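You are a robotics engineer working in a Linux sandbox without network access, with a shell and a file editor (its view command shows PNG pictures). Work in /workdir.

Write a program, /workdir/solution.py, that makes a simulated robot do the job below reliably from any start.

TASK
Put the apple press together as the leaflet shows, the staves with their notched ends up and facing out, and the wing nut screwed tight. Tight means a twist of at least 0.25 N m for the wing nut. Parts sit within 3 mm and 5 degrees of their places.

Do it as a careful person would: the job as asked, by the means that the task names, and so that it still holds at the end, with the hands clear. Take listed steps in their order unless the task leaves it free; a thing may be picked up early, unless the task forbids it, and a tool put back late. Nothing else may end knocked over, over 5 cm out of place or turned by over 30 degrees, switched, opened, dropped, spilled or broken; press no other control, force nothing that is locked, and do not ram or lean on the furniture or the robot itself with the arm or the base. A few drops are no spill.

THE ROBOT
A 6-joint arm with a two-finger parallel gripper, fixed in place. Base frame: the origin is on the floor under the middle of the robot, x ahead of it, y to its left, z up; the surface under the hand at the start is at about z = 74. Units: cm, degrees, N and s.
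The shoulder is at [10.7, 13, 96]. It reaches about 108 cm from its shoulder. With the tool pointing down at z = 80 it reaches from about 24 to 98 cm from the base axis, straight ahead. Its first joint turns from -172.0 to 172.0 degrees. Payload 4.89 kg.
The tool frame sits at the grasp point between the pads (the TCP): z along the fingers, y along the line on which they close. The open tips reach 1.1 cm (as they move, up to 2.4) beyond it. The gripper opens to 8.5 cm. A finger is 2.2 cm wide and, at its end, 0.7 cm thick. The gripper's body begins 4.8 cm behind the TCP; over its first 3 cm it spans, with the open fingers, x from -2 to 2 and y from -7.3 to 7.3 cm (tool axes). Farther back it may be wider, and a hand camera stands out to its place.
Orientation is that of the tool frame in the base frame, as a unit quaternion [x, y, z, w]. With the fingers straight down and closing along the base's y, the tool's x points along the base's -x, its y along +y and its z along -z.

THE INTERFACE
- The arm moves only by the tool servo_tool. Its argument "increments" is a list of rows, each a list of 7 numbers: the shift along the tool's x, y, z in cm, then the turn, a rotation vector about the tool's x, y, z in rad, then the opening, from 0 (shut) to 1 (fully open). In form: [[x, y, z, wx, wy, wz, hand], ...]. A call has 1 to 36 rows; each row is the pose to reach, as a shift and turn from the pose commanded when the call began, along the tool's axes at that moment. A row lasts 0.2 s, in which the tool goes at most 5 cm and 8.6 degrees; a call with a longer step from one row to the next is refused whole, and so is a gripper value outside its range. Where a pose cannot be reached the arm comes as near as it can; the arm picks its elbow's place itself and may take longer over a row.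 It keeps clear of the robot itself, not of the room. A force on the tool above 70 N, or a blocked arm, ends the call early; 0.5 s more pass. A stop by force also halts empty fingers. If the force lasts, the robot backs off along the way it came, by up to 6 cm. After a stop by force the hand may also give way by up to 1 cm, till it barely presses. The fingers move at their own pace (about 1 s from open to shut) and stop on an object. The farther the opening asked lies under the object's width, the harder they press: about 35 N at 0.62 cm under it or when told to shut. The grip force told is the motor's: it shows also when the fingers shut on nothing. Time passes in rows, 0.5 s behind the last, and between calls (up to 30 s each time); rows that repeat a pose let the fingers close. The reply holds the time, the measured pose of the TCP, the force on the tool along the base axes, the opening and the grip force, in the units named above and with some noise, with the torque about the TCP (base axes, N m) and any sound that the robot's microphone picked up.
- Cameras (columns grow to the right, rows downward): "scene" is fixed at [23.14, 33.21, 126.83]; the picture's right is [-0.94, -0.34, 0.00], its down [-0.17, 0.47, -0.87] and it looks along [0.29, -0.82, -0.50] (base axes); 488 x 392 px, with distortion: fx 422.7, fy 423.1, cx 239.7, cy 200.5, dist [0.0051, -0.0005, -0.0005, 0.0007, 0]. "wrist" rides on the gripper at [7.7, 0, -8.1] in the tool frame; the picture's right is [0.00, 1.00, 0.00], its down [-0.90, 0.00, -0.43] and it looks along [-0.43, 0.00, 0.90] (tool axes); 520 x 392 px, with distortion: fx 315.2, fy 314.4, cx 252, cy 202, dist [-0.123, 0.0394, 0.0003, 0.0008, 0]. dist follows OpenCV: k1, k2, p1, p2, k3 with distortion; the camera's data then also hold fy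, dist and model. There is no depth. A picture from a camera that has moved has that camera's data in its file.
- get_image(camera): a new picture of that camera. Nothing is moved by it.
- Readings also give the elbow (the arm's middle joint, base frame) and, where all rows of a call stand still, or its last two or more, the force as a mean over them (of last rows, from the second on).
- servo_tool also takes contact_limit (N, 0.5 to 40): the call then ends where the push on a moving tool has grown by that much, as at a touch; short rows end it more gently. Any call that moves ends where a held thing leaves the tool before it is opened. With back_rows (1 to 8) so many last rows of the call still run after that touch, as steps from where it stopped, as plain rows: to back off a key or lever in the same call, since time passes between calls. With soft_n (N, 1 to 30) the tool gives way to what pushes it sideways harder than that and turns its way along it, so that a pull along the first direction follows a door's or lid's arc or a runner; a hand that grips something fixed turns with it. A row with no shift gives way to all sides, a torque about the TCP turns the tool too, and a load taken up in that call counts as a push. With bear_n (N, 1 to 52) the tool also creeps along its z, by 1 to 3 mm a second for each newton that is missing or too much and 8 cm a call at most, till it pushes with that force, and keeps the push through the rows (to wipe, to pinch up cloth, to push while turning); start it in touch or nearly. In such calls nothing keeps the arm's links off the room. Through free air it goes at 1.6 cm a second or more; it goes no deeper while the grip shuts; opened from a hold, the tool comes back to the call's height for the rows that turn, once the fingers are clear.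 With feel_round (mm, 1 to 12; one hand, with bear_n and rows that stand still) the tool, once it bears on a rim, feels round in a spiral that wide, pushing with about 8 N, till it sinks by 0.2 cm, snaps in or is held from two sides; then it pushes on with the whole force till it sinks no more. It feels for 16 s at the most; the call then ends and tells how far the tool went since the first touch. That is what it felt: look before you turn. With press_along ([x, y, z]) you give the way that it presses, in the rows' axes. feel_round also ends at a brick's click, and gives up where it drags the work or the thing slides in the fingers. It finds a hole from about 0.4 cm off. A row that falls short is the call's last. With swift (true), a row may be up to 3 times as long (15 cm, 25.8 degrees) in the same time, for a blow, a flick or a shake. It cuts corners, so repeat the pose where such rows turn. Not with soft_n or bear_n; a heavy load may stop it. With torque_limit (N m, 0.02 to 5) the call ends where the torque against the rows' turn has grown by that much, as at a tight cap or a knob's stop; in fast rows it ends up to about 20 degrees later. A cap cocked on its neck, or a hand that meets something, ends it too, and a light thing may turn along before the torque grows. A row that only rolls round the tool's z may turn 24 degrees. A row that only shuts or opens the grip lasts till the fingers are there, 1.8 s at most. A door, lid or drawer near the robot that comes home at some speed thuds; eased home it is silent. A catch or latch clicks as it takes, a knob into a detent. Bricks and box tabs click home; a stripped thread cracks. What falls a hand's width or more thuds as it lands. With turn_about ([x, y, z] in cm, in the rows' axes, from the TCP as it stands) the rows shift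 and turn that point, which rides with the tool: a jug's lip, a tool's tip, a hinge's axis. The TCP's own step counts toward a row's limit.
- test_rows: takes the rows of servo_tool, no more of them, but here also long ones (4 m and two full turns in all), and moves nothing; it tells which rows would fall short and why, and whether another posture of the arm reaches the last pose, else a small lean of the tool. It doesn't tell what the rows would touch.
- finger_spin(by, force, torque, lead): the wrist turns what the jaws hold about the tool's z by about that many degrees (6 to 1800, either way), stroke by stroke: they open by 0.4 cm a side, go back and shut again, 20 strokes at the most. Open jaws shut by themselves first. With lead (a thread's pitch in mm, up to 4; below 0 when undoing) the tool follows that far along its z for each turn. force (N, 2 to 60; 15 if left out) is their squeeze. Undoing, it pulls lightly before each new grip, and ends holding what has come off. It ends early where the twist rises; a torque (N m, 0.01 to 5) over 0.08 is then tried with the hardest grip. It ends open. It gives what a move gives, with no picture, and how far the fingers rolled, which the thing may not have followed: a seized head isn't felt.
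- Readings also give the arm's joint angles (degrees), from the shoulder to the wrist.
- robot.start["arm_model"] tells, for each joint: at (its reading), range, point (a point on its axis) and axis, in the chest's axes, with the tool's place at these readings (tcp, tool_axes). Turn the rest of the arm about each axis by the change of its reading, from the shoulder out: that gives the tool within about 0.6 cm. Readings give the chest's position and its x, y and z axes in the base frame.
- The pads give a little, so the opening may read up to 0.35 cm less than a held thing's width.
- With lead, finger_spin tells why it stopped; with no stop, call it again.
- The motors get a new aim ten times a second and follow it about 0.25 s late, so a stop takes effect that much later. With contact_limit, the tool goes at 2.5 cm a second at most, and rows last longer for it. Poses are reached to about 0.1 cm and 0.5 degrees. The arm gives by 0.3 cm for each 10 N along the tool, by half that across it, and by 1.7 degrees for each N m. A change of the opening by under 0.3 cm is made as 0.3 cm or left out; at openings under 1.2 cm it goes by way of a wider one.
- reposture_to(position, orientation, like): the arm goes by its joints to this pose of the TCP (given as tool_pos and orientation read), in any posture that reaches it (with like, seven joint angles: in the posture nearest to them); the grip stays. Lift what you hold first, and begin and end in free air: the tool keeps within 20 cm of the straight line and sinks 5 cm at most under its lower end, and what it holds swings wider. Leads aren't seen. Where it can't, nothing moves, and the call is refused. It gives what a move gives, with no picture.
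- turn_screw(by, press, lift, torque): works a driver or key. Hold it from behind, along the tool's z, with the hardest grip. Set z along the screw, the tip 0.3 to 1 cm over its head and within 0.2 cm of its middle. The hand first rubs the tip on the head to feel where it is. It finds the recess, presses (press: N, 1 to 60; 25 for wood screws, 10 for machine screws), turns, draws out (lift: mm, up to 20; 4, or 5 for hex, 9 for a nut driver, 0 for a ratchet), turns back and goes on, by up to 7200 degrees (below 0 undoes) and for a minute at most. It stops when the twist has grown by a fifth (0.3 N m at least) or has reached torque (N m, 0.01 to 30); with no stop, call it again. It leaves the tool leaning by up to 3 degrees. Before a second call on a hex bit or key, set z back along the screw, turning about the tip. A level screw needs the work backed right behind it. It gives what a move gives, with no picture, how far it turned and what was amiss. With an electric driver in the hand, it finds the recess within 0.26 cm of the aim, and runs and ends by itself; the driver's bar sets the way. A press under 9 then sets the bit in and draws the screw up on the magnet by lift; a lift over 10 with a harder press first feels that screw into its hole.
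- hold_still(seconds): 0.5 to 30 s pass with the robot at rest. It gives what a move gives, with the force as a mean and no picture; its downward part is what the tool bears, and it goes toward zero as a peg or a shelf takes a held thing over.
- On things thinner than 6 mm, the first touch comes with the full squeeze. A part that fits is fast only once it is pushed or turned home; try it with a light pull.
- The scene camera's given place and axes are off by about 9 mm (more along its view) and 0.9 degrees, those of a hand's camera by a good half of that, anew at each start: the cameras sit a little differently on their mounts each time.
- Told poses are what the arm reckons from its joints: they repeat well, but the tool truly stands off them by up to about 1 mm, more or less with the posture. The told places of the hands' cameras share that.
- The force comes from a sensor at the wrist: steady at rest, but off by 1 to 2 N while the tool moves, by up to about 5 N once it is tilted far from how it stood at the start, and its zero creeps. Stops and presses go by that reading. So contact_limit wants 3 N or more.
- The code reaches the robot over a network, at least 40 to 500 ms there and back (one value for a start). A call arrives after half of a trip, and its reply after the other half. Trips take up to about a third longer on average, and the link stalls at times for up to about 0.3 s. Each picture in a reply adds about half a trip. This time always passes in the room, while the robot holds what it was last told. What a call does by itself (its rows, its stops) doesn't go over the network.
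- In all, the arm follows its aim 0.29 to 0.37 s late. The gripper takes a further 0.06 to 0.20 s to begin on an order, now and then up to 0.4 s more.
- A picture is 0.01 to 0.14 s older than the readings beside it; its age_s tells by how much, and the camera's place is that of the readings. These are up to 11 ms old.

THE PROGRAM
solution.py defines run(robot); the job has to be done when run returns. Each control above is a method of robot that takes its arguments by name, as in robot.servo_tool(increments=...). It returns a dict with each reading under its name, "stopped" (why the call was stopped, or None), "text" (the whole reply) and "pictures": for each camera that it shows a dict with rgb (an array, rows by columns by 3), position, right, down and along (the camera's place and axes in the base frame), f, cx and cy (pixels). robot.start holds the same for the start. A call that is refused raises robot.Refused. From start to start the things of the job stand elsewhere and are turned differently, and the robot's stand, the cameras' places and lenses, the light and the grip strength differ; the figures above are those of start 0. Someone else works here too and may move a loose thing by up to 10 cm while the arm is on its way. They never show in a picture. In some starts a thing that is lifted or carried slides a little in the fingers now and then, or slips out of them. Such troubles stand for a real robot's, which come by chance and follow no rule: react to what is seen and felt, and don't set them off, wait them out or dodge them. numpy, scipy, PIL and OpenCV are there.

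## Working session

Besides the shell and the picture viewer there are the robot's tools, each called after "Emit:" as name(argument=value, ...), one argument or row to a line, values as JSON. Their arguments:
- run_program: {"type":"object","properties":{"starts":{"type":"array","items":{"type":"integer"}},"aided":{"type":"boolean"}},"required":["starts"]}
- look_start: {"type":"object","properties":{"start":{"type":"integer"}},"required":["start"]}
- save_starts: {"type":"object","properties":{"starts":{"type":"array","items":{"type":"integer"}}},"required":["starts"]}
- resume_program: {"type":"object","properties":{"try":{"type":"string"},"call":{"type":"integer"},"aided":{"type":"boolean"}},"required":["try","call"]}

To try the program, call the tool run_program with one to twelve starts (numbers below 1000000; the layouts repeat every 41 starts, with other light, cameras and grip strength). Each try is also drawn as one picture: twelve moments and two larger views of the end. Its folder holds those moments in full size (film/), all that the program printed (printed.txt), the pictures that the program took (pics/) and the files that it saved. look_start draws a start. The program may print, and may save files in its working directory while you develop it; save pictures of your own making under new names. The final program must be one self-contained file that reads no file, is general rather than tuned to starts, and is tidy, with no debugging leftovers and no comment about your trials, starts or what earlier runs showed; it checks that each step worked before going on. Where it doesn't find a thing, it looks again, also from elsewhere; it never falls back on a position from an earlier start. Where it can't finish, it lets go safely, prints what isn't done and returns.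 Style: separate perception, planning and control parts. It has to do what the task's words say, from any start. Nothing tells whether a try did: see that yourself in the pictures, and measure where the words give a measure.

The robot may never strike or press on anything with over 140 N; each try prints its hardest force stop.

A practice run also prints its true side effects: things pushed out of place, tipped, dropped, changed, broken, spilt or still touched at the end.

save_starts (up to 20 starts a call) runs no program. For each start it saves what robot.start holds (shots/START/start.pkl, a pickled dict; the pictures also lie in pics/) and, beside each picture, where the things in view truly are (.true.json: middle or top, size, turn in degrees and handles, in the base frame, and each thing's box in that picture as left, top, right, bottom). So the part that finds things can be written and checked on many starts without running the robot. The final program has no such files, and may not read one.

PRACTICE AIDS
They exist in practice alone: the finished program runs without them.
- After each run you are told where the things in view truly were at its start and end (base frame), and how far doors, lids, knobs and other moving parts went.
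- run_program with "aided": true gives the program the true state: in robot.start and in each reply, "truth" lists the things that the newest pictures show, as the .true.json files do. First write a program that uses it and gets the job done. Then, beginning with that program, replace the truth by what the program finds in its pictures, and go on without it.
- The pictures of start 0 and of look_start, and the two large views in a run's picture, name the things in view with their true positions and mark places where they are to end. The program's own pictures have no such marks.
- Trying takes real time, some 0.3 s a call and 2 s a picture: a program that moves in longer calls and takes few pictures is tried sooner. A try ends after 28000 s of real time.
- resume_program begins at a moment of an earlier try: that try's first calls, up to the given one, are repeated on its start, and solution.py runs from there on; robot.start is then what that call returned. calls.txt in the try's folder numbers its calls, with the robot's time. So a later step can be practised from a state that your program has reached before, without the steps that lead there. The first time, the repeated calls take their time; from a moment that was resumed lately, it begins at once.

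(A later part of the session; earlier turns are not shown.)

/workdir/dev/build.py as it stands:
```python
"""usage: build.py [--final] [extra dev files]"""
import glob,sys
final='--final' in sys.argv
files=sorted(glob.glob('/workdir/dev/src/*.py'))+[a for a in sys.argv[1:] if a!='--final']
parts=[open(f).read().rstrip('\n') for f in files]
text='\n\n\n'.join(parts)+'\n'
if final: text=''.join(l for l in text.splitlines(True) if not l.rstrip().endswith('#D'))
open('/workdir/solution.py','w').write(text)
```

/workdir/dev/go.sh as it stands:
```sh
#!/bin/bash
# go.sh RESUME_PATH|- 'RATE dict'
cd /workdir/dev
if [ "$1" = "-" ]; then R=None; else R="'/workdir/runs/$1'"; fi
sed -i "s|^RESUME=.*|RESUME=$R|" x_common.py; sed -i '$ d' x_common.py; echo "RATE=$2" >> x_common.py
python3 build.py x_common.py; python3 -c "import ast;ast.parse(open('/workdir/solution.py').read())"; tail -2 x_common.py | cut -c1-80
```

Emit:
resume_program(
  try="062_start9",
  call=698,
)

```text
start 9: the program ran to its end; ended at 1961 s after 300 calls; force stops 0; side effects: none; picture: runs/064_start9/film.png
truly, at the start (base frame, cm): press base middle [63.8, 21.6, 84.0], turned -43.0 degrees; oak stave middle [79.5, 43.9, 79.5], turned 120.0 degrees; oak stave middle [80.5, 35.6, 79.5], turned -163.0 degrees; oak stave middle [58.5, 55.4, 79.5], turned 46.0 degrees; oak stave middle [68.6, 39.3, 79.5], turned -64.0 degrees; oak stave middle [46.8, 40.4, 79.5], turned 13.0 degrees; oak stave middle [36.3, 31.6, 79.5], turned 4.0 degrees; oak stave middle [41.3, 23.6, 79.5], turned 171.0 degrees; oak stave middle [51.6, 62.2, 79.5], turned -64.0 degrees; steel strainer middle [85.1, 16.6, 75.2], turned -32.0 degrees; iron hoop middle [78.5, 0.2, 74.9], turned 127.0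 degrees; beech follower middle [104.1, 6.8, 78.6], turned -123.0 degrees; pressing block middle [49.2, 33.5, 75.2], turned -146.0 degrees; brass collar middle [33.3, 52.4, 74.6], turned 164.0 degrees; wing nut middle [40.7, 65.4, 75.2], turned 75.0 degrees
truly, at the end (base frame, cm): press base middle [63.8, 21.6, 84.0], turned -43.0 degrees; oak stave middle [60.4, 18.0, 82.5], turned -42.0 degrees; oak stave middle [60.1, 26.6, 82.5], turned -133.0 degrees; oak stave middle [70.6, 22.8, 82.5], turned 92.0 degrees; oak stave middle [64.3, 28.6, 82.5], turned -177.0 degrees; oak stave middle [69.0, 18.4, 82.5], turned 47.0 degrees; oak stave middle [58.5, 22.2, 82.5], turned -88.0 degrees; oak stave middle [64.8, 16.4, 82.5], turned 2.0 degrees; oak stave middle [68.7, 27.0, 82.5], turned 137.0 degrees; steel strainer middle [64.6, 22.6, 78.2], turned 78.0 degrees; iron hoop middle [64.6, 22.6, 86.5], turned 137.0 degrees; beech follower middle [64.6, 22.6, 84.0], turned -53.0 degrees; pressing block middle [64.6, 22.5, 89.8], turned -43.0 degrees; brass collar middle [64.5, 22.5, 91.6], turned 117.0 degrees; wing nut middle [64.6, 22.5, 93.9], turned -119.0 degrees
The press is put together; its wing nut is tight at 0.55 N m.
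```

```bash
cd /workdir/dev; grep -n " 86[0-9]\.\| 87[0-2]\." ../runs/062_start22/calls.txt; ./go.sh 062_start22/state_484.pkl "{}"; grep "cost\|Setb" ../runs/064_start9/log.txt | cut -c1-100 | head -8
```

```text
494:494 860.1 s test_rows
495:495 860.1 s test_rows
496:496 864.2 s servo_tool
497:497 866.5 s servo_tool
498:498 866.6 s test_rows
499:499 871.7 s servo_tool
500:500 871.8 s get_image
501:501 871.9 s test_rows
    if rng.random()<RATE.get(a.load.shape.name,RATE['*']): FUSE[:]=int(rng.integ
RATE={}
stave [58.14 42.34 76.52] cost 9.2 False lean 30
stave [73.  39.  79.5] cost 1.7 True lean 24
block [49.16 33.64 75.17] cost 8.0 False lean 0
stave [56.04 31.6  74.7 ] cost 10.6 False lean 22
stave [85.  18.  79.5] cost 1.7 True lean 24
hoop [78.45  0.37 74.86] cost 1.8 True lean 12
follower [104.07   6.9   78.55] cost 1.2 True lean 28
block [70.   39.   75.17] cost 0.6 True lean 0
```

Emit:
resume_program(
  try="062_start22",
  call=497,
)

```text
start 22: the program ran to its end; ended at 1149 s after 137 calls; force stops 0; side effects: none; picture: runs/065_start22/film.png
truly, at the start (base frame, cm): press base middle [62.2, 39.0, 84.0], turned -43.0 degrees; oak stave middle [26.4, 50.5, 79.5], turned 110.0 degrees; oak stave middle [72.8, 52.1, 79.5], turned -170.0 degrees; oak stave middle [56.8, 71.0, 79.5], turned 106.0 degrees; oak stave middle [60.9, 64.2, 79.5], turned -139.0 degrees; oak stave middle [25.9, 61.0, 79.5], turned 84.0 degrees; oak stave middle [67.3, 60.1, 79.5], turned 152.0 degrees; oak stave middle [52.2, 74.8, 79.5], turned -149.0 degrees; oak stave middle [28.1, 55.7, 79.5], turned 131.0 degrees; steel strainer middle [86.2, 34.7, 75.2], turned 26.0 degrees; iron hoop middle [83.1, 5.4, 74.9], turned -34.0 degrees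; beech follower middle [67.8, 19.1, 78.6], turned -46.0 degrees; pressing block middle [37.0, 54.1, 75.2], turned 69.0 degrees; brass collar middle [38.8, 79.0, 74.6], turned 52.0 degrees; wing nut middle [44.8, 46.4, 75.2], turned 172.0 degrees; stave holder middle [45.3, 62.2, 75.3], turned -45.0 degrees
truly, at the end (base frame, cm): press base middle [62.2, 39.0, 84.0], turned -43.0 degrees; oak stave middle [67.4, 35.8, 82.5], turned 47.0 degrees; oak stave middle [58.8, 35.4, 82.5], turned -43.0 degrees; oak stave middle [63.2, 33.8, 82.5], turned 2.0 degrees; oak stave middle [62.7, 45.9, 82.5], turned -178.0 degrees; oak stave middle [67.1, 44.3, 82.5], turned 137.0 degrees; oak stave middle [69.0, 40.1, 82.5], turned 92.0 degrees; oak stave middle [56.9, 39.6, 82.5], turned -88.0 degrees; oak stave middle [58.5, 44.0, 82.5], turned -132.0 degrees; iron hoop middle [63.0, 39.8, 86.5], turned 138.0 degrees; beech follower middle [63.0, 39.8, 84.0], turned 33.0 degrees; pressing block middle [63.0, 39.9, 89.8], turned -43.0 degrees; brass collar middle [63.0, 39.8, 91.6], turned 6.0 degrees; wing nut middle [63.0, 39.9, 93.9], turned -104.0 degrees
Setback: the wing nut is not where it was
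The press is put together; its wing nut is tight at 0.44 N m.
```

```bash
cd /workdir; grep "cost\|Setb\|hunt\|NOTE\|found\|pushed" runs/065_start22/log.txt | cut -c1-130 | head -50;  sort -n /tmp/sim_new.txt | cut -c1-150
```

```text
wing nut [44.98 46.38 75.16] cost 3.5 False lean 38
Setback: the wing nut is not where it was
  hunt wing nut 0.63 [60.13 48.25 79.74] down [-0.16 -0.86  0.49] free 0.59 0.10 -0.52
  hunt wing nut 0.57 [60.1  48.27 79.76] down [-0.17 -0.86  0.49] free 0.53 0.12 -0.50
  found wing nut off 99.00
NOTE cut off wing nut
wing nut [60.1  48.27 79.76] cost 14.3 False lean 23
wing nut [79.   24.   75.69] cost 0.0 True lean 0
0 2 0 0 0 1 2 2 2 2 2 1 1 3 Hwi4 0 43s
1 2 0 0 0 0 2 2 2 2 2 1 1 3 Hwi5 0 39s
2 2 0 0 0 0 2 2 2 3 2 1 1 3 Hwi7 Hwi3 0 54s
3 2 0 0 0 1 1 2 3 3 2 1 1 3 Hwi3 0 38s
4 2 0 0 0 1 1 2 2 2 2 1 1 3 Hwi4 0 35s
5 2 0 0 1 1 2 2 2 Hst5 2 2 1 1 3 Hwi4 0 36s
6 2 0 0 0 1 1 2 2 4 2 1 1 3 Hwi3 0 38s
7 2 0 0 0 1 1 3 4 2 2 2 1 4 Hwi3 0 34s
8 2 0 0 0 1 1 2 2 3 2 1 1 3 Hwi7 Hwi3 0 61s
9 2 0 0 0 1 2 2 2 2 2 1 1 3 Hwi3 0 41s
10 2 0 0 0 0 2 2 2 2 3 1 1 3 Hwi3 0 35s
11 2 0 0 0 0 2 2 2 2 2 1 1 3 Hwi3 0 40s
12 2 0 0 0 1 2 2 2 2 2 3 1 3 Hwi3 0 39s
13 2 0 0 0 1 1 2 2 3 2 1 1 3 Hwi3 0 41s
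14 2 0 0 0 0 2 2 2 2 2 1 2 3 Hwi3 0 40s
15 2 0 0 1 1 1 3 4 Hst5 2 2 1 1 3 Hwi4 0 54s
16 2 0 0 0 1 1 2 2 2 2 1 2 3 Hwi3 0 42s
17 2 0 0 0 1 1 2 2 2 2 1 1 3 Hwi3 0 41s
18 2 0 0 1 1 2 2 2 3 2 1 1 3 Hwi6 Hwi3 0 59s
19 2 0 0 0 0 2 2 2 3 2 1 1 3 Hwi7 Hwi3 0 62s
20 2 0 0 0 0 2 2 2 2 2 1 1 3 Hwi5 0 40s
21 2 0 0 0 1 2 2 2 Hst5 2 2 1 1 3 Hwi3 0 39s
22 2 0 0 0 1 2 2 2 2 2 1 1 3 Hwi4 0 44s
23 2 0 0 0 0 2 2 2 Hst5 2 2 1 1 3 Hwi6 Hwi3 0 73s
24 2 0 0 0 0 2 2 2 3 2 1 1 3 Hwi6 Hwi3 0 61s
25 2 0 0 0 1 2 2 2 2 2 1 1 3 Hwi3 0 42s
26 CUTHfo6 2 0 0 0 1 2 2 2 2 2 1 1 3 Hwi5 0 45s
27 2 0 0 1 1 1 2 2 2 2 1 1 3 Hwi5 0 44s
28 2 0 0 0 1 1 2 2 2 2 1 1 3 Hwi6 Hwi3 0 65s
29 2 0 0 0 0 2 2 3 2 2 1 1 3 Hwi3 0 52s
30 2 0 0 0 0 2 2 2 2 2 1 1 3 Hwi5 0 51s
31 2 0 0 1 1 2 2 2 2 2 1 2 3 Hwi3 0 49s
32 2 0 0 0 0 2 2 2 Hst5 2 2 1 1 3 Hwi5 0 80s
33 2 0 0 0 1 1 2 2 2 2 1 1 3 Hwi3 0 66s
34 2 0 0 0 0 2 2 2 2 2 1 1 3 Hwi8 Hwi3 0 84s
35 2 0 0 0 0 2 2 2 2 2 1 1 3 Hwi3 0 59s
36 CUT2 CUT0 CUT0 CUT0 CUT0 CUT2 CUT2 CUT2 CUT2 INF(hoop [array([ -2., -87.])]) 41s
37 2 0 0 0 1 2 2 2 4 2 1 1 3 Hwi3 0 45s
38 2 0 0 0 1 2 2 2 2 2 1 1 3 Hwi3 0 47s
39 2 0 0 0 1 2 2 2 Hst5 2 2 1 1 3 Hwi5 0 60s
```

```bash
cd /workdir/dev; ./go.sh - "{'*':0.3,'wing nut':0.6,'collar':0.7,'block':0.6,'hoop':0.6,'follower':0.6,'strainer':0.6,'rows':(2,17),'most':1}"
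```

```text
    if rng.random()<RATE.get(a.load.shape.name,RATE['*']): FUSE[:]=int(rng.integ
RATE={'*':0.3,'wing nut':0.6,'collar':0.7,'block':0.6,'hoop':0.6,'follower':0.6,
```

Emit:
run_program(
  starts=[36,2,8,12,19,26,34],
)

```text
start 36: the program ran to its end; ended at 2040 s after 1033 calls; force stops 0; side effects: none; picture: runs/066_start36/film.png
truly, at the start (base frame, cm): press base middle [38.7, -60.4, 84.0], turned 43.0 degrees; oak stave middle [20.7, -48.6, 79.5], turned -51.0 degrees; oak stave middle [24.9, -53.3, 79.5], turned -165.0 degrees; oak stave middle [75.0, -43.2, 79.5], turned 161.0 degrees; oak stave middle [61.9, -61.0, 79.5], turned 167.0 degrees; oak stave middle [41.9, -41.3, 79.5], turned -179.0 degrees; oak stave middle [69.6, -54.8, 79.5], turned -148.0 degrees; oak stave middle [72.2, -37.1, 79.5], turned 36.0 degrees; oak stave middle [34.7, -42.9, 79.5], turned -130.0 degrees; steel strainer middle [30.2, -80.5, 75.2], turned 8.0 degrees; iron hoop middle [-1.6, -86.6, 74.9], turned -81.0 degrees; beech follower middle [18.8, -95.1, 78.6], turned 149.0 degrees; pressing block middle [50.3, -34.0, 75.2], turned 166.0 degrees; brass collar middle [51.4, -21.7, 74.6], turned 172.0 degrees; wing nut middle [71.7, -28.5, 75.2], turned -121.0 degrees; stave holder middle [55.2, -45.2, 75.3], turned -135.0 degrees
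truly, at the end (base frame, cm): press base middle [38.7, -60.4, 84.0], turned 43.0 degrees; oak stave middle [37.7, -65.6, 82.5], turned -2.0 degrees; oak stave middle [38.1, -53.5, 82.5], turned 178.0 degrees; oak stave middle [43.9, -59.8, 82.5], turned 88.0 degrees; oak stave middle [42.0, -64.0, 82.5], turned 43.0 degrees; oak stave middle [33.8, -55.1, 82.5], turned -137.0 degrees; oak stave middle [42.3, -55.4, 82.5], turned 133.0 degrees; oak stave middle [43.6, -51.7, 74.7], turned -137.0 degrees; oak stave middle [33.4, -63.7, 82.5], turned -48.0 degrees; steel strainer middle [37.9, -59.5, 78.2], turned -47.0 degrees; iron hoop middle [-1.6, -86.6, 74.9], turned -81.0 degrees; beech follower middle [18.8, -95.1, 78.6], turned 149.0 degrees; pressing block middle [50.3, -34.0, 75.2], turned 166.0 degrees; brass collar middle [51.4, -21.7, 74.6], turned 172.0 degrees; wing nut middle [71.7, -28.5, 75.2], turned -121.0 degrees
Setback: the strainer slipped out of the fingers
Setback: the stave slipped out of the fingers
Setback: the stave slipped out of the fingers
Setback: the stave slipped out of the fingers
Setback: the stave slipped out of the fingers
Setback: the stave is nowhere to be seen
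Setback: the stave is nowhere to be seen
Setback: the stave is nowhere to be seen
Stopped: the stave could not be mounted
Traceback (most recent call last):
  File "solution.py", line 2370, in run
    stage()
    ~~~~~^^
  File "solution.py", line 2344, in assemble
    raise Setback(f"the {shape.name} could not be mounted")
<run_path>.Setback: the stave could not be mounted
Not mounted: stave, hoop, follower, block, collar, wing nut.

start 2: the program ran to its end; ended at 2377 s after 1286 calls; force stops 0; side effects: gk press block was dropped, not set down; gk press follower was dropped, not set down; gk press hoop was dropped, not set down; picture: runs/066_start2/film.png
truly, at the start (base frame, cm): press base middle [81.6, -3.3, 84.0], turned -45.0 degrees; oak stave middle [83.2, 30.9, 79.5], turned 170.0 degrees; oak stave middle [71.7, 28.4, 79.5], turned -56.0 degrees; oak stave middle [64.9, 2.2, 79.5], turned -59.0 degrees; oak stave middle [88.8, 13.1, 79.5], turned 88.0 degrees; oak stave middle [44.3, 29.3, 79.5], turned 28.0 degrees; oak stave middle [52.5, -2.5, 79.5], turned -149.0 degrees; oak stave middle [44.6, 9.2, 79.5], turned 178.0 degrees; oak stave middle [49.6, 30.8, 79.5], turned 124.0 degrees; steel strainer middle [71.6, -18.6, 75.2], turned -152.0 degrees; iron hoop middle [94.0, -25.8, 74.9], turned 91.0 degrees; beech follower middle [105.2, -10.2, 78.6], turned -131.0 degrees; pressing block middle [58.7, 10.5, 75.2], turned -105.0 degrees; brass collar middle [65.4, 41.4, 74.6], turned -15.0 degrees; wing nut middle [60.8, -5.3, 75.2], turned 82.0 degrees; stave holder middle [66.5, 19.8, 75.3], turned -45.0 degrees
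truly, at the end (base frame, cm): press base middle [81.6, -3.3, 84.0], turned -45.0 degrees; oak stave middle [86.7, 1.9, 82.5], turned 135.0 degrees; oak stave middle [78.1, -6.8, 82.5], turned -45.0 degrees; oak stave middle [86.7, -6.7, 82.5], turned 45.0 degrees; oak stave middle [76.3, -2.4, 82.5], turned -90.0 degrees; oak stave middle [78.1, 1.8, 82.5], turned -135.0 degrees; oak stave middle [82.4, -8.5, 82.5], turned 0.0 degrees; oak stave middle [88.4, -2.4, 82.5], turned 90.0 degrees; oak stave middle [82.4, 3.6, 82.5], turned -180.0 degrees; iron hoop middle [82.4, -2.5, 86.5], turned 135.0 degrees; beech follower middle [82.4, -2.5, 84.0], turned 150.0 degrees; pressing block middle [71.6, 15.0, 77.8], turned -101.0 degrees; brass collar middle [65.4, 41.4, 74.6], turned -15.0 degrees; wing nut middle [60.8, -5.3, 75.2], turned 82.0 degrees
Setback: the strainer slipped out of the fingers
Setback: the stave slipped out of the fingers
Setback: the stave slipped out of the fingers
Setback: the stave slipped out of the fingers
Setback: the stave slipped out of the fingers
Setback: the stave slipped out of the fingers
Setback: the hoop slipped out of the fingers
Setback: the follower slipped out of the fingers
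Setback: the block slipped out of the fingers
Setback: the block is nowhere to be seen
Setback: the block is nowhere to be seen
Setback: the block is nowhere to be seen
Stopped: the block could not be mounted
Traceback (most recent call last):
  File "solution.py", line 2370, in run
    stage()
    ~~~~~^^
  File "solution.py", line 2344, in assemble
    raise Setback(f"the {shape.name} could not be mounted")
<run_path>.Setback: the block could not be mounted
Not mounted: block, collar, wing nut.

start 8: the program ran to its end; ended at 2874 s after 1411 calls; force stops 0; side effects: none; picture: runs/066_start8/film.png
truly, at the start (base frame, cm): press base middle [51.2, -44.1, 84.0], turned -90.0 degrees; oak stave middle [43.4, -11.1, 79.5], turned -109.0 degrees; oak stave middle [48.8, -16.7, 79.5], turned -21.0 degrees; oak stave middle [47.6, -0.3, 79.5], turned -61.0 degrees; oak stave middle [65.0, -1.0, 79.5], turned 13.0 degrees; oak stave middle [46.2, -26.6, 79.5], turned 82.0 degrees; oak stave middle [53.8, 3.2, 79.5], turned -78.0 degrees; oak stave middle [69.6, -30.5, 79.5], turned -70.0 degrees; oak stave middle [39.7, -3.5, 79.5], turned 132.0 degrees; steel strainer middle [59.1, -62.7, 75.2], turned 145.0 degrees; iron hoop middle [37.9, -69.6, 74.9], turned 92.0 degrees; beech follower middle [53.2, -76.5, 78.6], turned 98.0 degrees; pressing block middle [34.0, -39.7, 75.2], turned -159.0 degrees; brass collar middle [32.5, -17.7, 74.6], turned 126.0 degrees; wing nut middle [37.9, -30.1, 75.2], turned 87.0 degrees
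truly, at the end (base frame, cm): press base middle [51.2, -44.1, 84.0], turned -90.0 degrees; oak stave middle [58.4, -44.1, 82.5], turned 90.0 degrees; oak stave middle [46.3, -44.0, 82.5], turned -90.0 degrees; oak stave middle [56.6, -48.4, 82.5], turned 45.0 degrees; oak stave middle [48.0, -48.3, 82.5], turned -45.0 degrees; oak stave middle [56.6, -39.8, 82.5], turned 134.0 degrees; oak stave middle [48.0, -39.8, 82.5], turned -135.0 degrees; oak stave middle [52.4, -38.0, 82.5], turned 180.0 degrees; oak stave middle [52.3, -50.1, 82.5], turned -1.0 degrees; steel strainer middle [52.2, -44.0, 78.2], turned 135.0 degrees; iron hoop middle [52.4, -44.1, 86.5], turned 90.0 degrees; beech follower middle [52.3, -44.2, 84.0], turned -121.0 degrees; pressing block middle [52.4, -44.0, 89.8], turned -90.0 degrees; brass collar middle [52.4, -44.1, 91.6], turned -30.0 degrees; wing nut middle [52.3, -44.1, 93.9], turned 176.0 degrees
Setback: the stave slipped out of the fingers
Setback: the stave slipped out of the fingers
Setback: the stave slipped out of the fingers
Setback: the stave slipped out of the fingers
Setback: the stave slipped out of the fingers
Setback: the stave slipped out of the fingers
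Setback: the block slipped out of the fingers
Setback: the hoop slipped out of the fingers
Setback: the block slipped out of the fingers
Setback: the collar slipped out of the fingers
Setback: the wing nut slipped out of the fingers
Setback: the wing nut slipped out of the fingers
Setback: the wing nut slipped out of the fingers
Setback: the wing nut slipped out of the fingers
Setback: the wing nut slipped out of the fingers
The press is put together; its wing nut is tight at 0.46 N m.

start 12: the program ran to its end; ended at 902 s after 509 calls; force stops 0; side effects: none; picture: runs/066_start12/film.png
truly, at the start (base frame, cm): press base middle [79.6, -18.5, 84.0], turned -19.0 degrees; oak stave middle [74.5, 17.9, 79.5], turned 132.0 degrees; oak stave middle [68.9, 0.6, 79.5], turned -45.0 degrees; oak stave middle [57.1, -12.9, 79.5], turned 0.0 degrees; oak stave middle [93.5, 11.0, 79.5], turned 18.0 degrees; oak stave middle [58.3, 18.3, 79.5], turned 118.0 degrees; oak stave middle [83.0, 20.9, 79.5], turned 15.0 degrees; oak stave middle [73.4, 5.8, 79.5], turned -146.0 degrees; oak stave middle [56.6, 8.6, 79.5], turned -9.0 degrees; steel strainer middle [59.8, -24.9, 75.2], turned -86.0 degrees; iron hoop middle [68.1, -55.6, 74.9], turned -33.0 degrees; beech follower middle [100.8, -50.9, 78.6], turned -148.0 degrees; pressing block middle [59.0, -5.9, 75.2], turned 9.0 degrees; brass collar middle [66.9, 8.3, 74.6], turned 5.0 degrees; wing nut middle [71.5, 28.8, 75.2], turned -52.0 degrees; stave holder middle [81.0, 7.0, 75.3], turned -90.0 degrees
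truly, at the end (base frame, cm): press base middle [79.6, -18.5, 84.0], turned -19.0 degrees; oak stave middle [74.5, 17.9, 79.5], turned 132.0 degrees; oak stave middle [68.9, 0.6, 79.5], turned -45.0 degrees; oak stave middle [57.1, -12.9, 79.5], turned 0.0 degrees; oak stave middle [93.5, 11.0, 79.5], turned 18.0 degrees; oak stave middle [58.3, 18.3, 79.5], turned 118.0 degrees; oak stave middle [83.0, 20.9, 79.5], turned 15.0 degrees; oak stave middle [73.4, 5.8, 79.5], turned -146.0 degrees; oak stave middle [56.6, 8.6, 79.5], turned -9.0 degrees; steel strainer middle [68.4, -47.7, 75.2], turned 33.0 degrees; iron hoop middle [68.1, -55.7, 74.9], turned -33.0 degrees; beech follower middle [100.8, -50.9, 78.6], turned -148.0 degrees; pressing block middle [59.0, -5.9, 75.2], turned 9.0 degrees; brass collar middle [66.9, 8.3, 74.6], turned 5.0 degrees; wing nut middle [71.5, 28.8, 75.2], turned -52.0 degrees; stave holder middle [81.0, 7.0, 75.3], turned -90.0 degrees
Setback: the strainer slipped out of the fingers
Setback: the strainer is nowhere to be seen
Setback: the strainer is not where it was
Setback: the strainer is nowhere to be seen
Setback: the strainer is not where it was
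Setback: the strainer is nowhere to be seen
Stopped: the strainer could not be mounted
Traceback (most recent call last):
  File "solution.py", line 2370, in run
    stage()
    ~~~~~^^
  File "solution.py", line 2344, in assemble
    raise Setback(f"the {shape.name} could not be mounted")
<run_path>.Setback: the strainer could not be mounted
Not mounted: strainer, stave, stave, stave, stave, stave, stave, stave, stave, hoop, follower, block, collar, wing nut.

start 19: the program ran to its end; ended at 1851 s after 839 calls; force stops 0; side effects: none; picture: runs/066_start19/film.png
truly, at the start (base frame, cm): press base middle [55.3, -30.0, 84.0], turned -90.0 degrees; oak stave middle [46.0, 5.6, 79.5], turned -30.0 degrees; oak stave middle [81.1, -7.7, 79.5], turned -48.0 degrees; oak stave middle [71.2, -23.8, 79.5], turned -22.0 degrees; oak stave middle [56.4, 13.0, 79.5], turned -24.0 degrees; oak stave middle [39.6, 1.9, 79.5], turned -79.0 degrees; oak stave middle [77.6, 2.6, 79.5], turned -51.0 degrees; oak stave middle [70.6, -17.7, 79.5], turned -118.0 degrees; oak stave middle [57.0, -17.2, 79.5], turned 35.0 degrees; steel strainer middle [61.5, -47.7, 75.2], turned 79.0 degrees; iron hoop middle [41.2, -55.1, 74.9], turned 85.0 degrees; beech follower middle [66.0, -68.4, 78.6], turned 10.0 degrees; pressing block middle [39.8, -17.9, 75.2], turned -105.0 degrees; brass collar middle [49.0, -4.1, 74.6], turned -96.0 degrees; wing nut middle [48.3, -13.2, 75.2], turned 15.0 degrees; stave holder middle [61.0, -3.0, 75.3], turned -90.0 degrees
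truly, at the end (base frame, cm): press base middle [55.3, -30.0, 84.0], turned -90.0 degrees; oak stave middle [60.8, -34.3, 82.5], turned 45.0 degrees; oak stave middle [52.2, -34.3, 82.5], turned -45.0 degrees; oak stave middle [62.6, -30.0, 82.5], turned 89.0 degrees; oak stave middle [52.2, -25.7, 82.5], turned -135.0 degrees; oak stave middle [60.8, -25.7, 82.5], turned 134.0 degrees; oak stave middle [50.4, -30.0, 82.5], turned -90.0 degrees; oak stave middle [56.5, -23.9, 82.5], turned 180.0 degrees; oak stave middle [56.5, -36.1, 82.5], turned 0.0 degrees; iron hoop middle [56.5, -30.0, 86.5], turned 90.0 degrees; beech follower middle [56.5, -30.0, 84.0], turned 113.0 degrees; pressing block middle [56.5, -30.1, 89.8], turned 90.0 degrees; brass collar middle [56.5, -30.0, 91.6], turned 31.0 degrees; wing nut middle [56.5, -30.0, 93.9], turned -178.0 degrees
Setback: the strainer slipped out of the fingers
Setback: the stave slipped out of the fingers
Setback: the block slipped out of the fingers
Setback: the collar slipped out of the fingers
Setback: the wing nut slipped out of the fingers
The press is put together; its wing nut is tight at 0.54 N m.

start 26: the program ran to its end; ended at 1982 s after 1007 calls; force stops 0; side effects: none; picture: runs/066_start26/film.png
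truly, at the start (base frame, cm): press base middle [65.3, -40.0, 84.0], turned -90.0 degrees; oak stave middle [61.8, -7.4, 79.5], turned 66.0 degrees; oak stave middle [53.5, -20.9, 79.5], turned -143.0 degrees; oak stave middle [56.7, -0.8, 79.5], turned 55.0 degrees; oak stave middle [49.8, -43.0, 79.5], turned -112.0 degrees; oak stave middle [46.3, -20.1, 79.5], turned 40.0 degrees; oak stave middle [78.2, 3.2, 79.5], turned 0.0 degrees; oak stave middle [81.7, -32.8, 79.5], turned -169.0 degrees; oak stave middle [83.2, -7.5, 79.5], turned -15.0 degrees; steel strainer middle [70.7, -57.9, 75.2], turned -175.0 degrees; iron hoop middle [52.5, -68.6, 74.9], turned 133.0 degrees; beech follower middle [90.0, -67.0, 78.6], turned 61.0 degrees; pressing block middle [60.0, -19.2, 75.2], turned -102.0 degrees; brass collar middle [47.3, -28.4, 74.6], turned 51.0 degrees; wing nut middle [50.0, -3.1, 75.2], turned -64.0 degrees
truly, at the end (base frame, cm): press base middle [65.3, -40.0, 84.0], turned -90.0 degrees; oak stave middle [70.8, -35.7, 82.5], turned 135.0 degrees; oak stave middle [72.6, -40.0, 82.5], turned 90.0 degrees; oak stave middle [62.2, -35.7, 82.5], turned -135.0 degrees; oak stave middle [70.8, -44.3, 82.5], turned 45.0 degrees; oak stave middle [60.4, -40.0, 82.5], turned -90.0 degrees; oak stave middle [62.2, -44.3, 82.5], turned -45.0 degrees; oak stave middle [66.5, -34.0, 82.5], turned 180.0 degrees; oak stave middle [66.5, -46.1, 82.5], turned 0.0 degrees; iron hoop middle [66.5, -40.1, 86.5], turned -90.0 degrees; beech follower middle [66.4, -39.9, 84.0], turned -127.0 degrees; pressing block middle [66.5, -40.1, 89.8], turned -90.0 degrees; brass collar middle [66.5, -40.1, 91.6], turned 83.0 degrees; wing nut middle [66.5, -40.0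, 93.9], turned 4.0 degrees
Setback: the follower slipped out of the fingers
Setback: the stave slipped out of the fingers
Setback: the stave slipped out of the fingers
Setback: the stave slipped out of the fingers
Setback: the stave slipped out of the fingers
Setback: the arm fell short of its way
Setback: the stave slipped out of the fingers
Setback: the stave slipped out of the fingers
Setback: SABOTAGE
Setback: found no way to the follower
Setback: found no way to the follower
Setback: the block slipped out of the fingers
Setback: the collar slipped out of the fingers
Setback: the wing nut slipped out of the fingers
Setback: the wing nut slipped out of the fingers
The press is put together; its wing nut is tight at 0.55 N m.

start 34: the program ran to its end; ended at 2323 s after 969 calls; force stops 0; side effects: none; picture: runs/066_start34/film.png
truly, at the start (base frame, cm): press base middle [60.3, -30.0, 84.0], turned -90.0 degrees; oak stave middle [46.2, -0.6, 79.5], turned -72.0 degrees; oak stave middle [74.4, -4.3, 79.5], turned -47.0 degrees; oak stave middle [78.6, 8.3, 79.5], turned -72.0 degrees; oak stave middle [49.5, 12.5, 79.5], turned 117.0 degrees; oak stave middle [60.6, -17.3, 79.5], turned 158.0 degrees; oak stave middle [44.5, -18.6, 79.5], turned -147.0 degrees; oak stave middle [74.8, -26.3, 79.5], turned 38.0 degrees; oak stave middle [44.9, -7.8, 79.5], turned -129.0 degrees; steel strainer middle [64.5, -48.7, 75.2], turned -172.0 degrees; iron hoop middle [49.5, -57.9, 74.9], turned 82.0 degrees; beech follower middle [76.3, -69.0, 78.6], turned 55.0 degrees; pressing block middle [51.6, -10.0, 75.2], turned 81.0 degrees; brass collar middle [45.4, -35.8, 74.6], turned 82.0 degrees; wing nut middle [79.1, -11.9, 75.2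], turned 69.0 degrees
truly, at the end (base frame, cm): press base middle [60.3, -30.0, 84.0], turned -90.0 degrees; oak stave middle [61.5, -23.9, 82.5], turned -180.0 degrees; oak stave middle [61.5, -36.1, 82.5], turned -1.0 degrees; oak stave middle [55.4, -30.0, 82.5], turned -90.0 degrees; oak stave middle [67.6, -30.0, 82.5], turned 90.0 degrees; oak stave middle [65.8, -25.7, 82.5], turned 135.0 degrees; oak stave middle [57.2, -34.3, 82.5], turned -45.0 degrees; oak stave middle [65.0, -33.4, 82.6], turned 56.0 degrees; oak stave middle [57.2, -25.7, 82.5], turned -135.0 degrees; steel strainer middle [61.4, -30.0, 78.2], turned -150.0 degrees; iron hoop middle [49.5, -57.9, 74.9], turned 82.0 degrees; beech follower middle [76.3, -69.0, 78.6], turned 55.0 degrees; pressing block middle [51.6, -10.0, 75.2], turned 81.0 degrees; brass collar middle [45.4, -35.8, 74.6], turned 82.0 degrees; wing nut middle [79.1, -11.9, 75.2], turned 69.0 degrees
Setback: the stave slipped out of the fingers
Setback: the stave slipped out of the fingers
Setback: the stave slipped out of the fingers
Setback: the stave is nowhere to be seen
Setback: the stave is nowhere to be seen
Setback: the stave is nowhere to be seen
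Stopped: the stave could not be mounted
Traceback (most recent call last):
  File "solution.py", line 2370, in run
    stage()
    ~~~~~^^
  File "solution.py", line 2344, in assemble
    raise Setback(f"the {shape.name} could not be mounted")
<run_path>.Setback: the stave could not be mounted
Not mounted: stave, hoop, follower, block, collar, wing nut.
```

```bash
cd /workdir; ls; ls dev dev/src; wc -l dev/src/*
```

```text
dev
pics
runs
shots
solution.py
start0
v
dev:
build.py
data.py
final_1.py
final_2.py
geo.py
go.sh
judge.py
lib0.py
off.py
p50.py
rep.py
rep2.py
sheet.py
show.py
src
src_v1
src_v2
src_v3
src_v4
src_v5
src_v6
survey_run.py
t10.py
t11.py
t12.py
t13.py
t14.py
t15.py
t16.py
t17.py
t18.py
t19.py
t2.py
t20.py
t21.py
t22.py
t23.py
t24.py
t25.py
t26.py
t27.py
t28.py
t29.py
t3.py
t30.py
t31.py
t32.py
t33.py
t34.py
t35.py
t36.py
t37.py
t4.py
t40.py
t41.py
t42.py
t43.py
t44.py
t5.py
t6.py
t7.py
t8.py
t9.py
t_base.py
t_dims.py
tab.py
vis.py
x1.py
x2.py
x3.py
x_common.py
x_end.py
x_probe.py

dev/src:
a_geometry.py
b_shapes.py
c_pictures.py
d_find.py
e_plan.py
f_arm.py
g_job.py
   243 dev/src/a_geometry.py
   173 dev/src/b_shapes.py
   284 dev/src/c_pictures.py
   365 dev/src/d_find.py
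   594 dev/src/e_plan.py
   118 dev/src/f_arm.py
   587 dev/src/g_job.py
  2364 total
```

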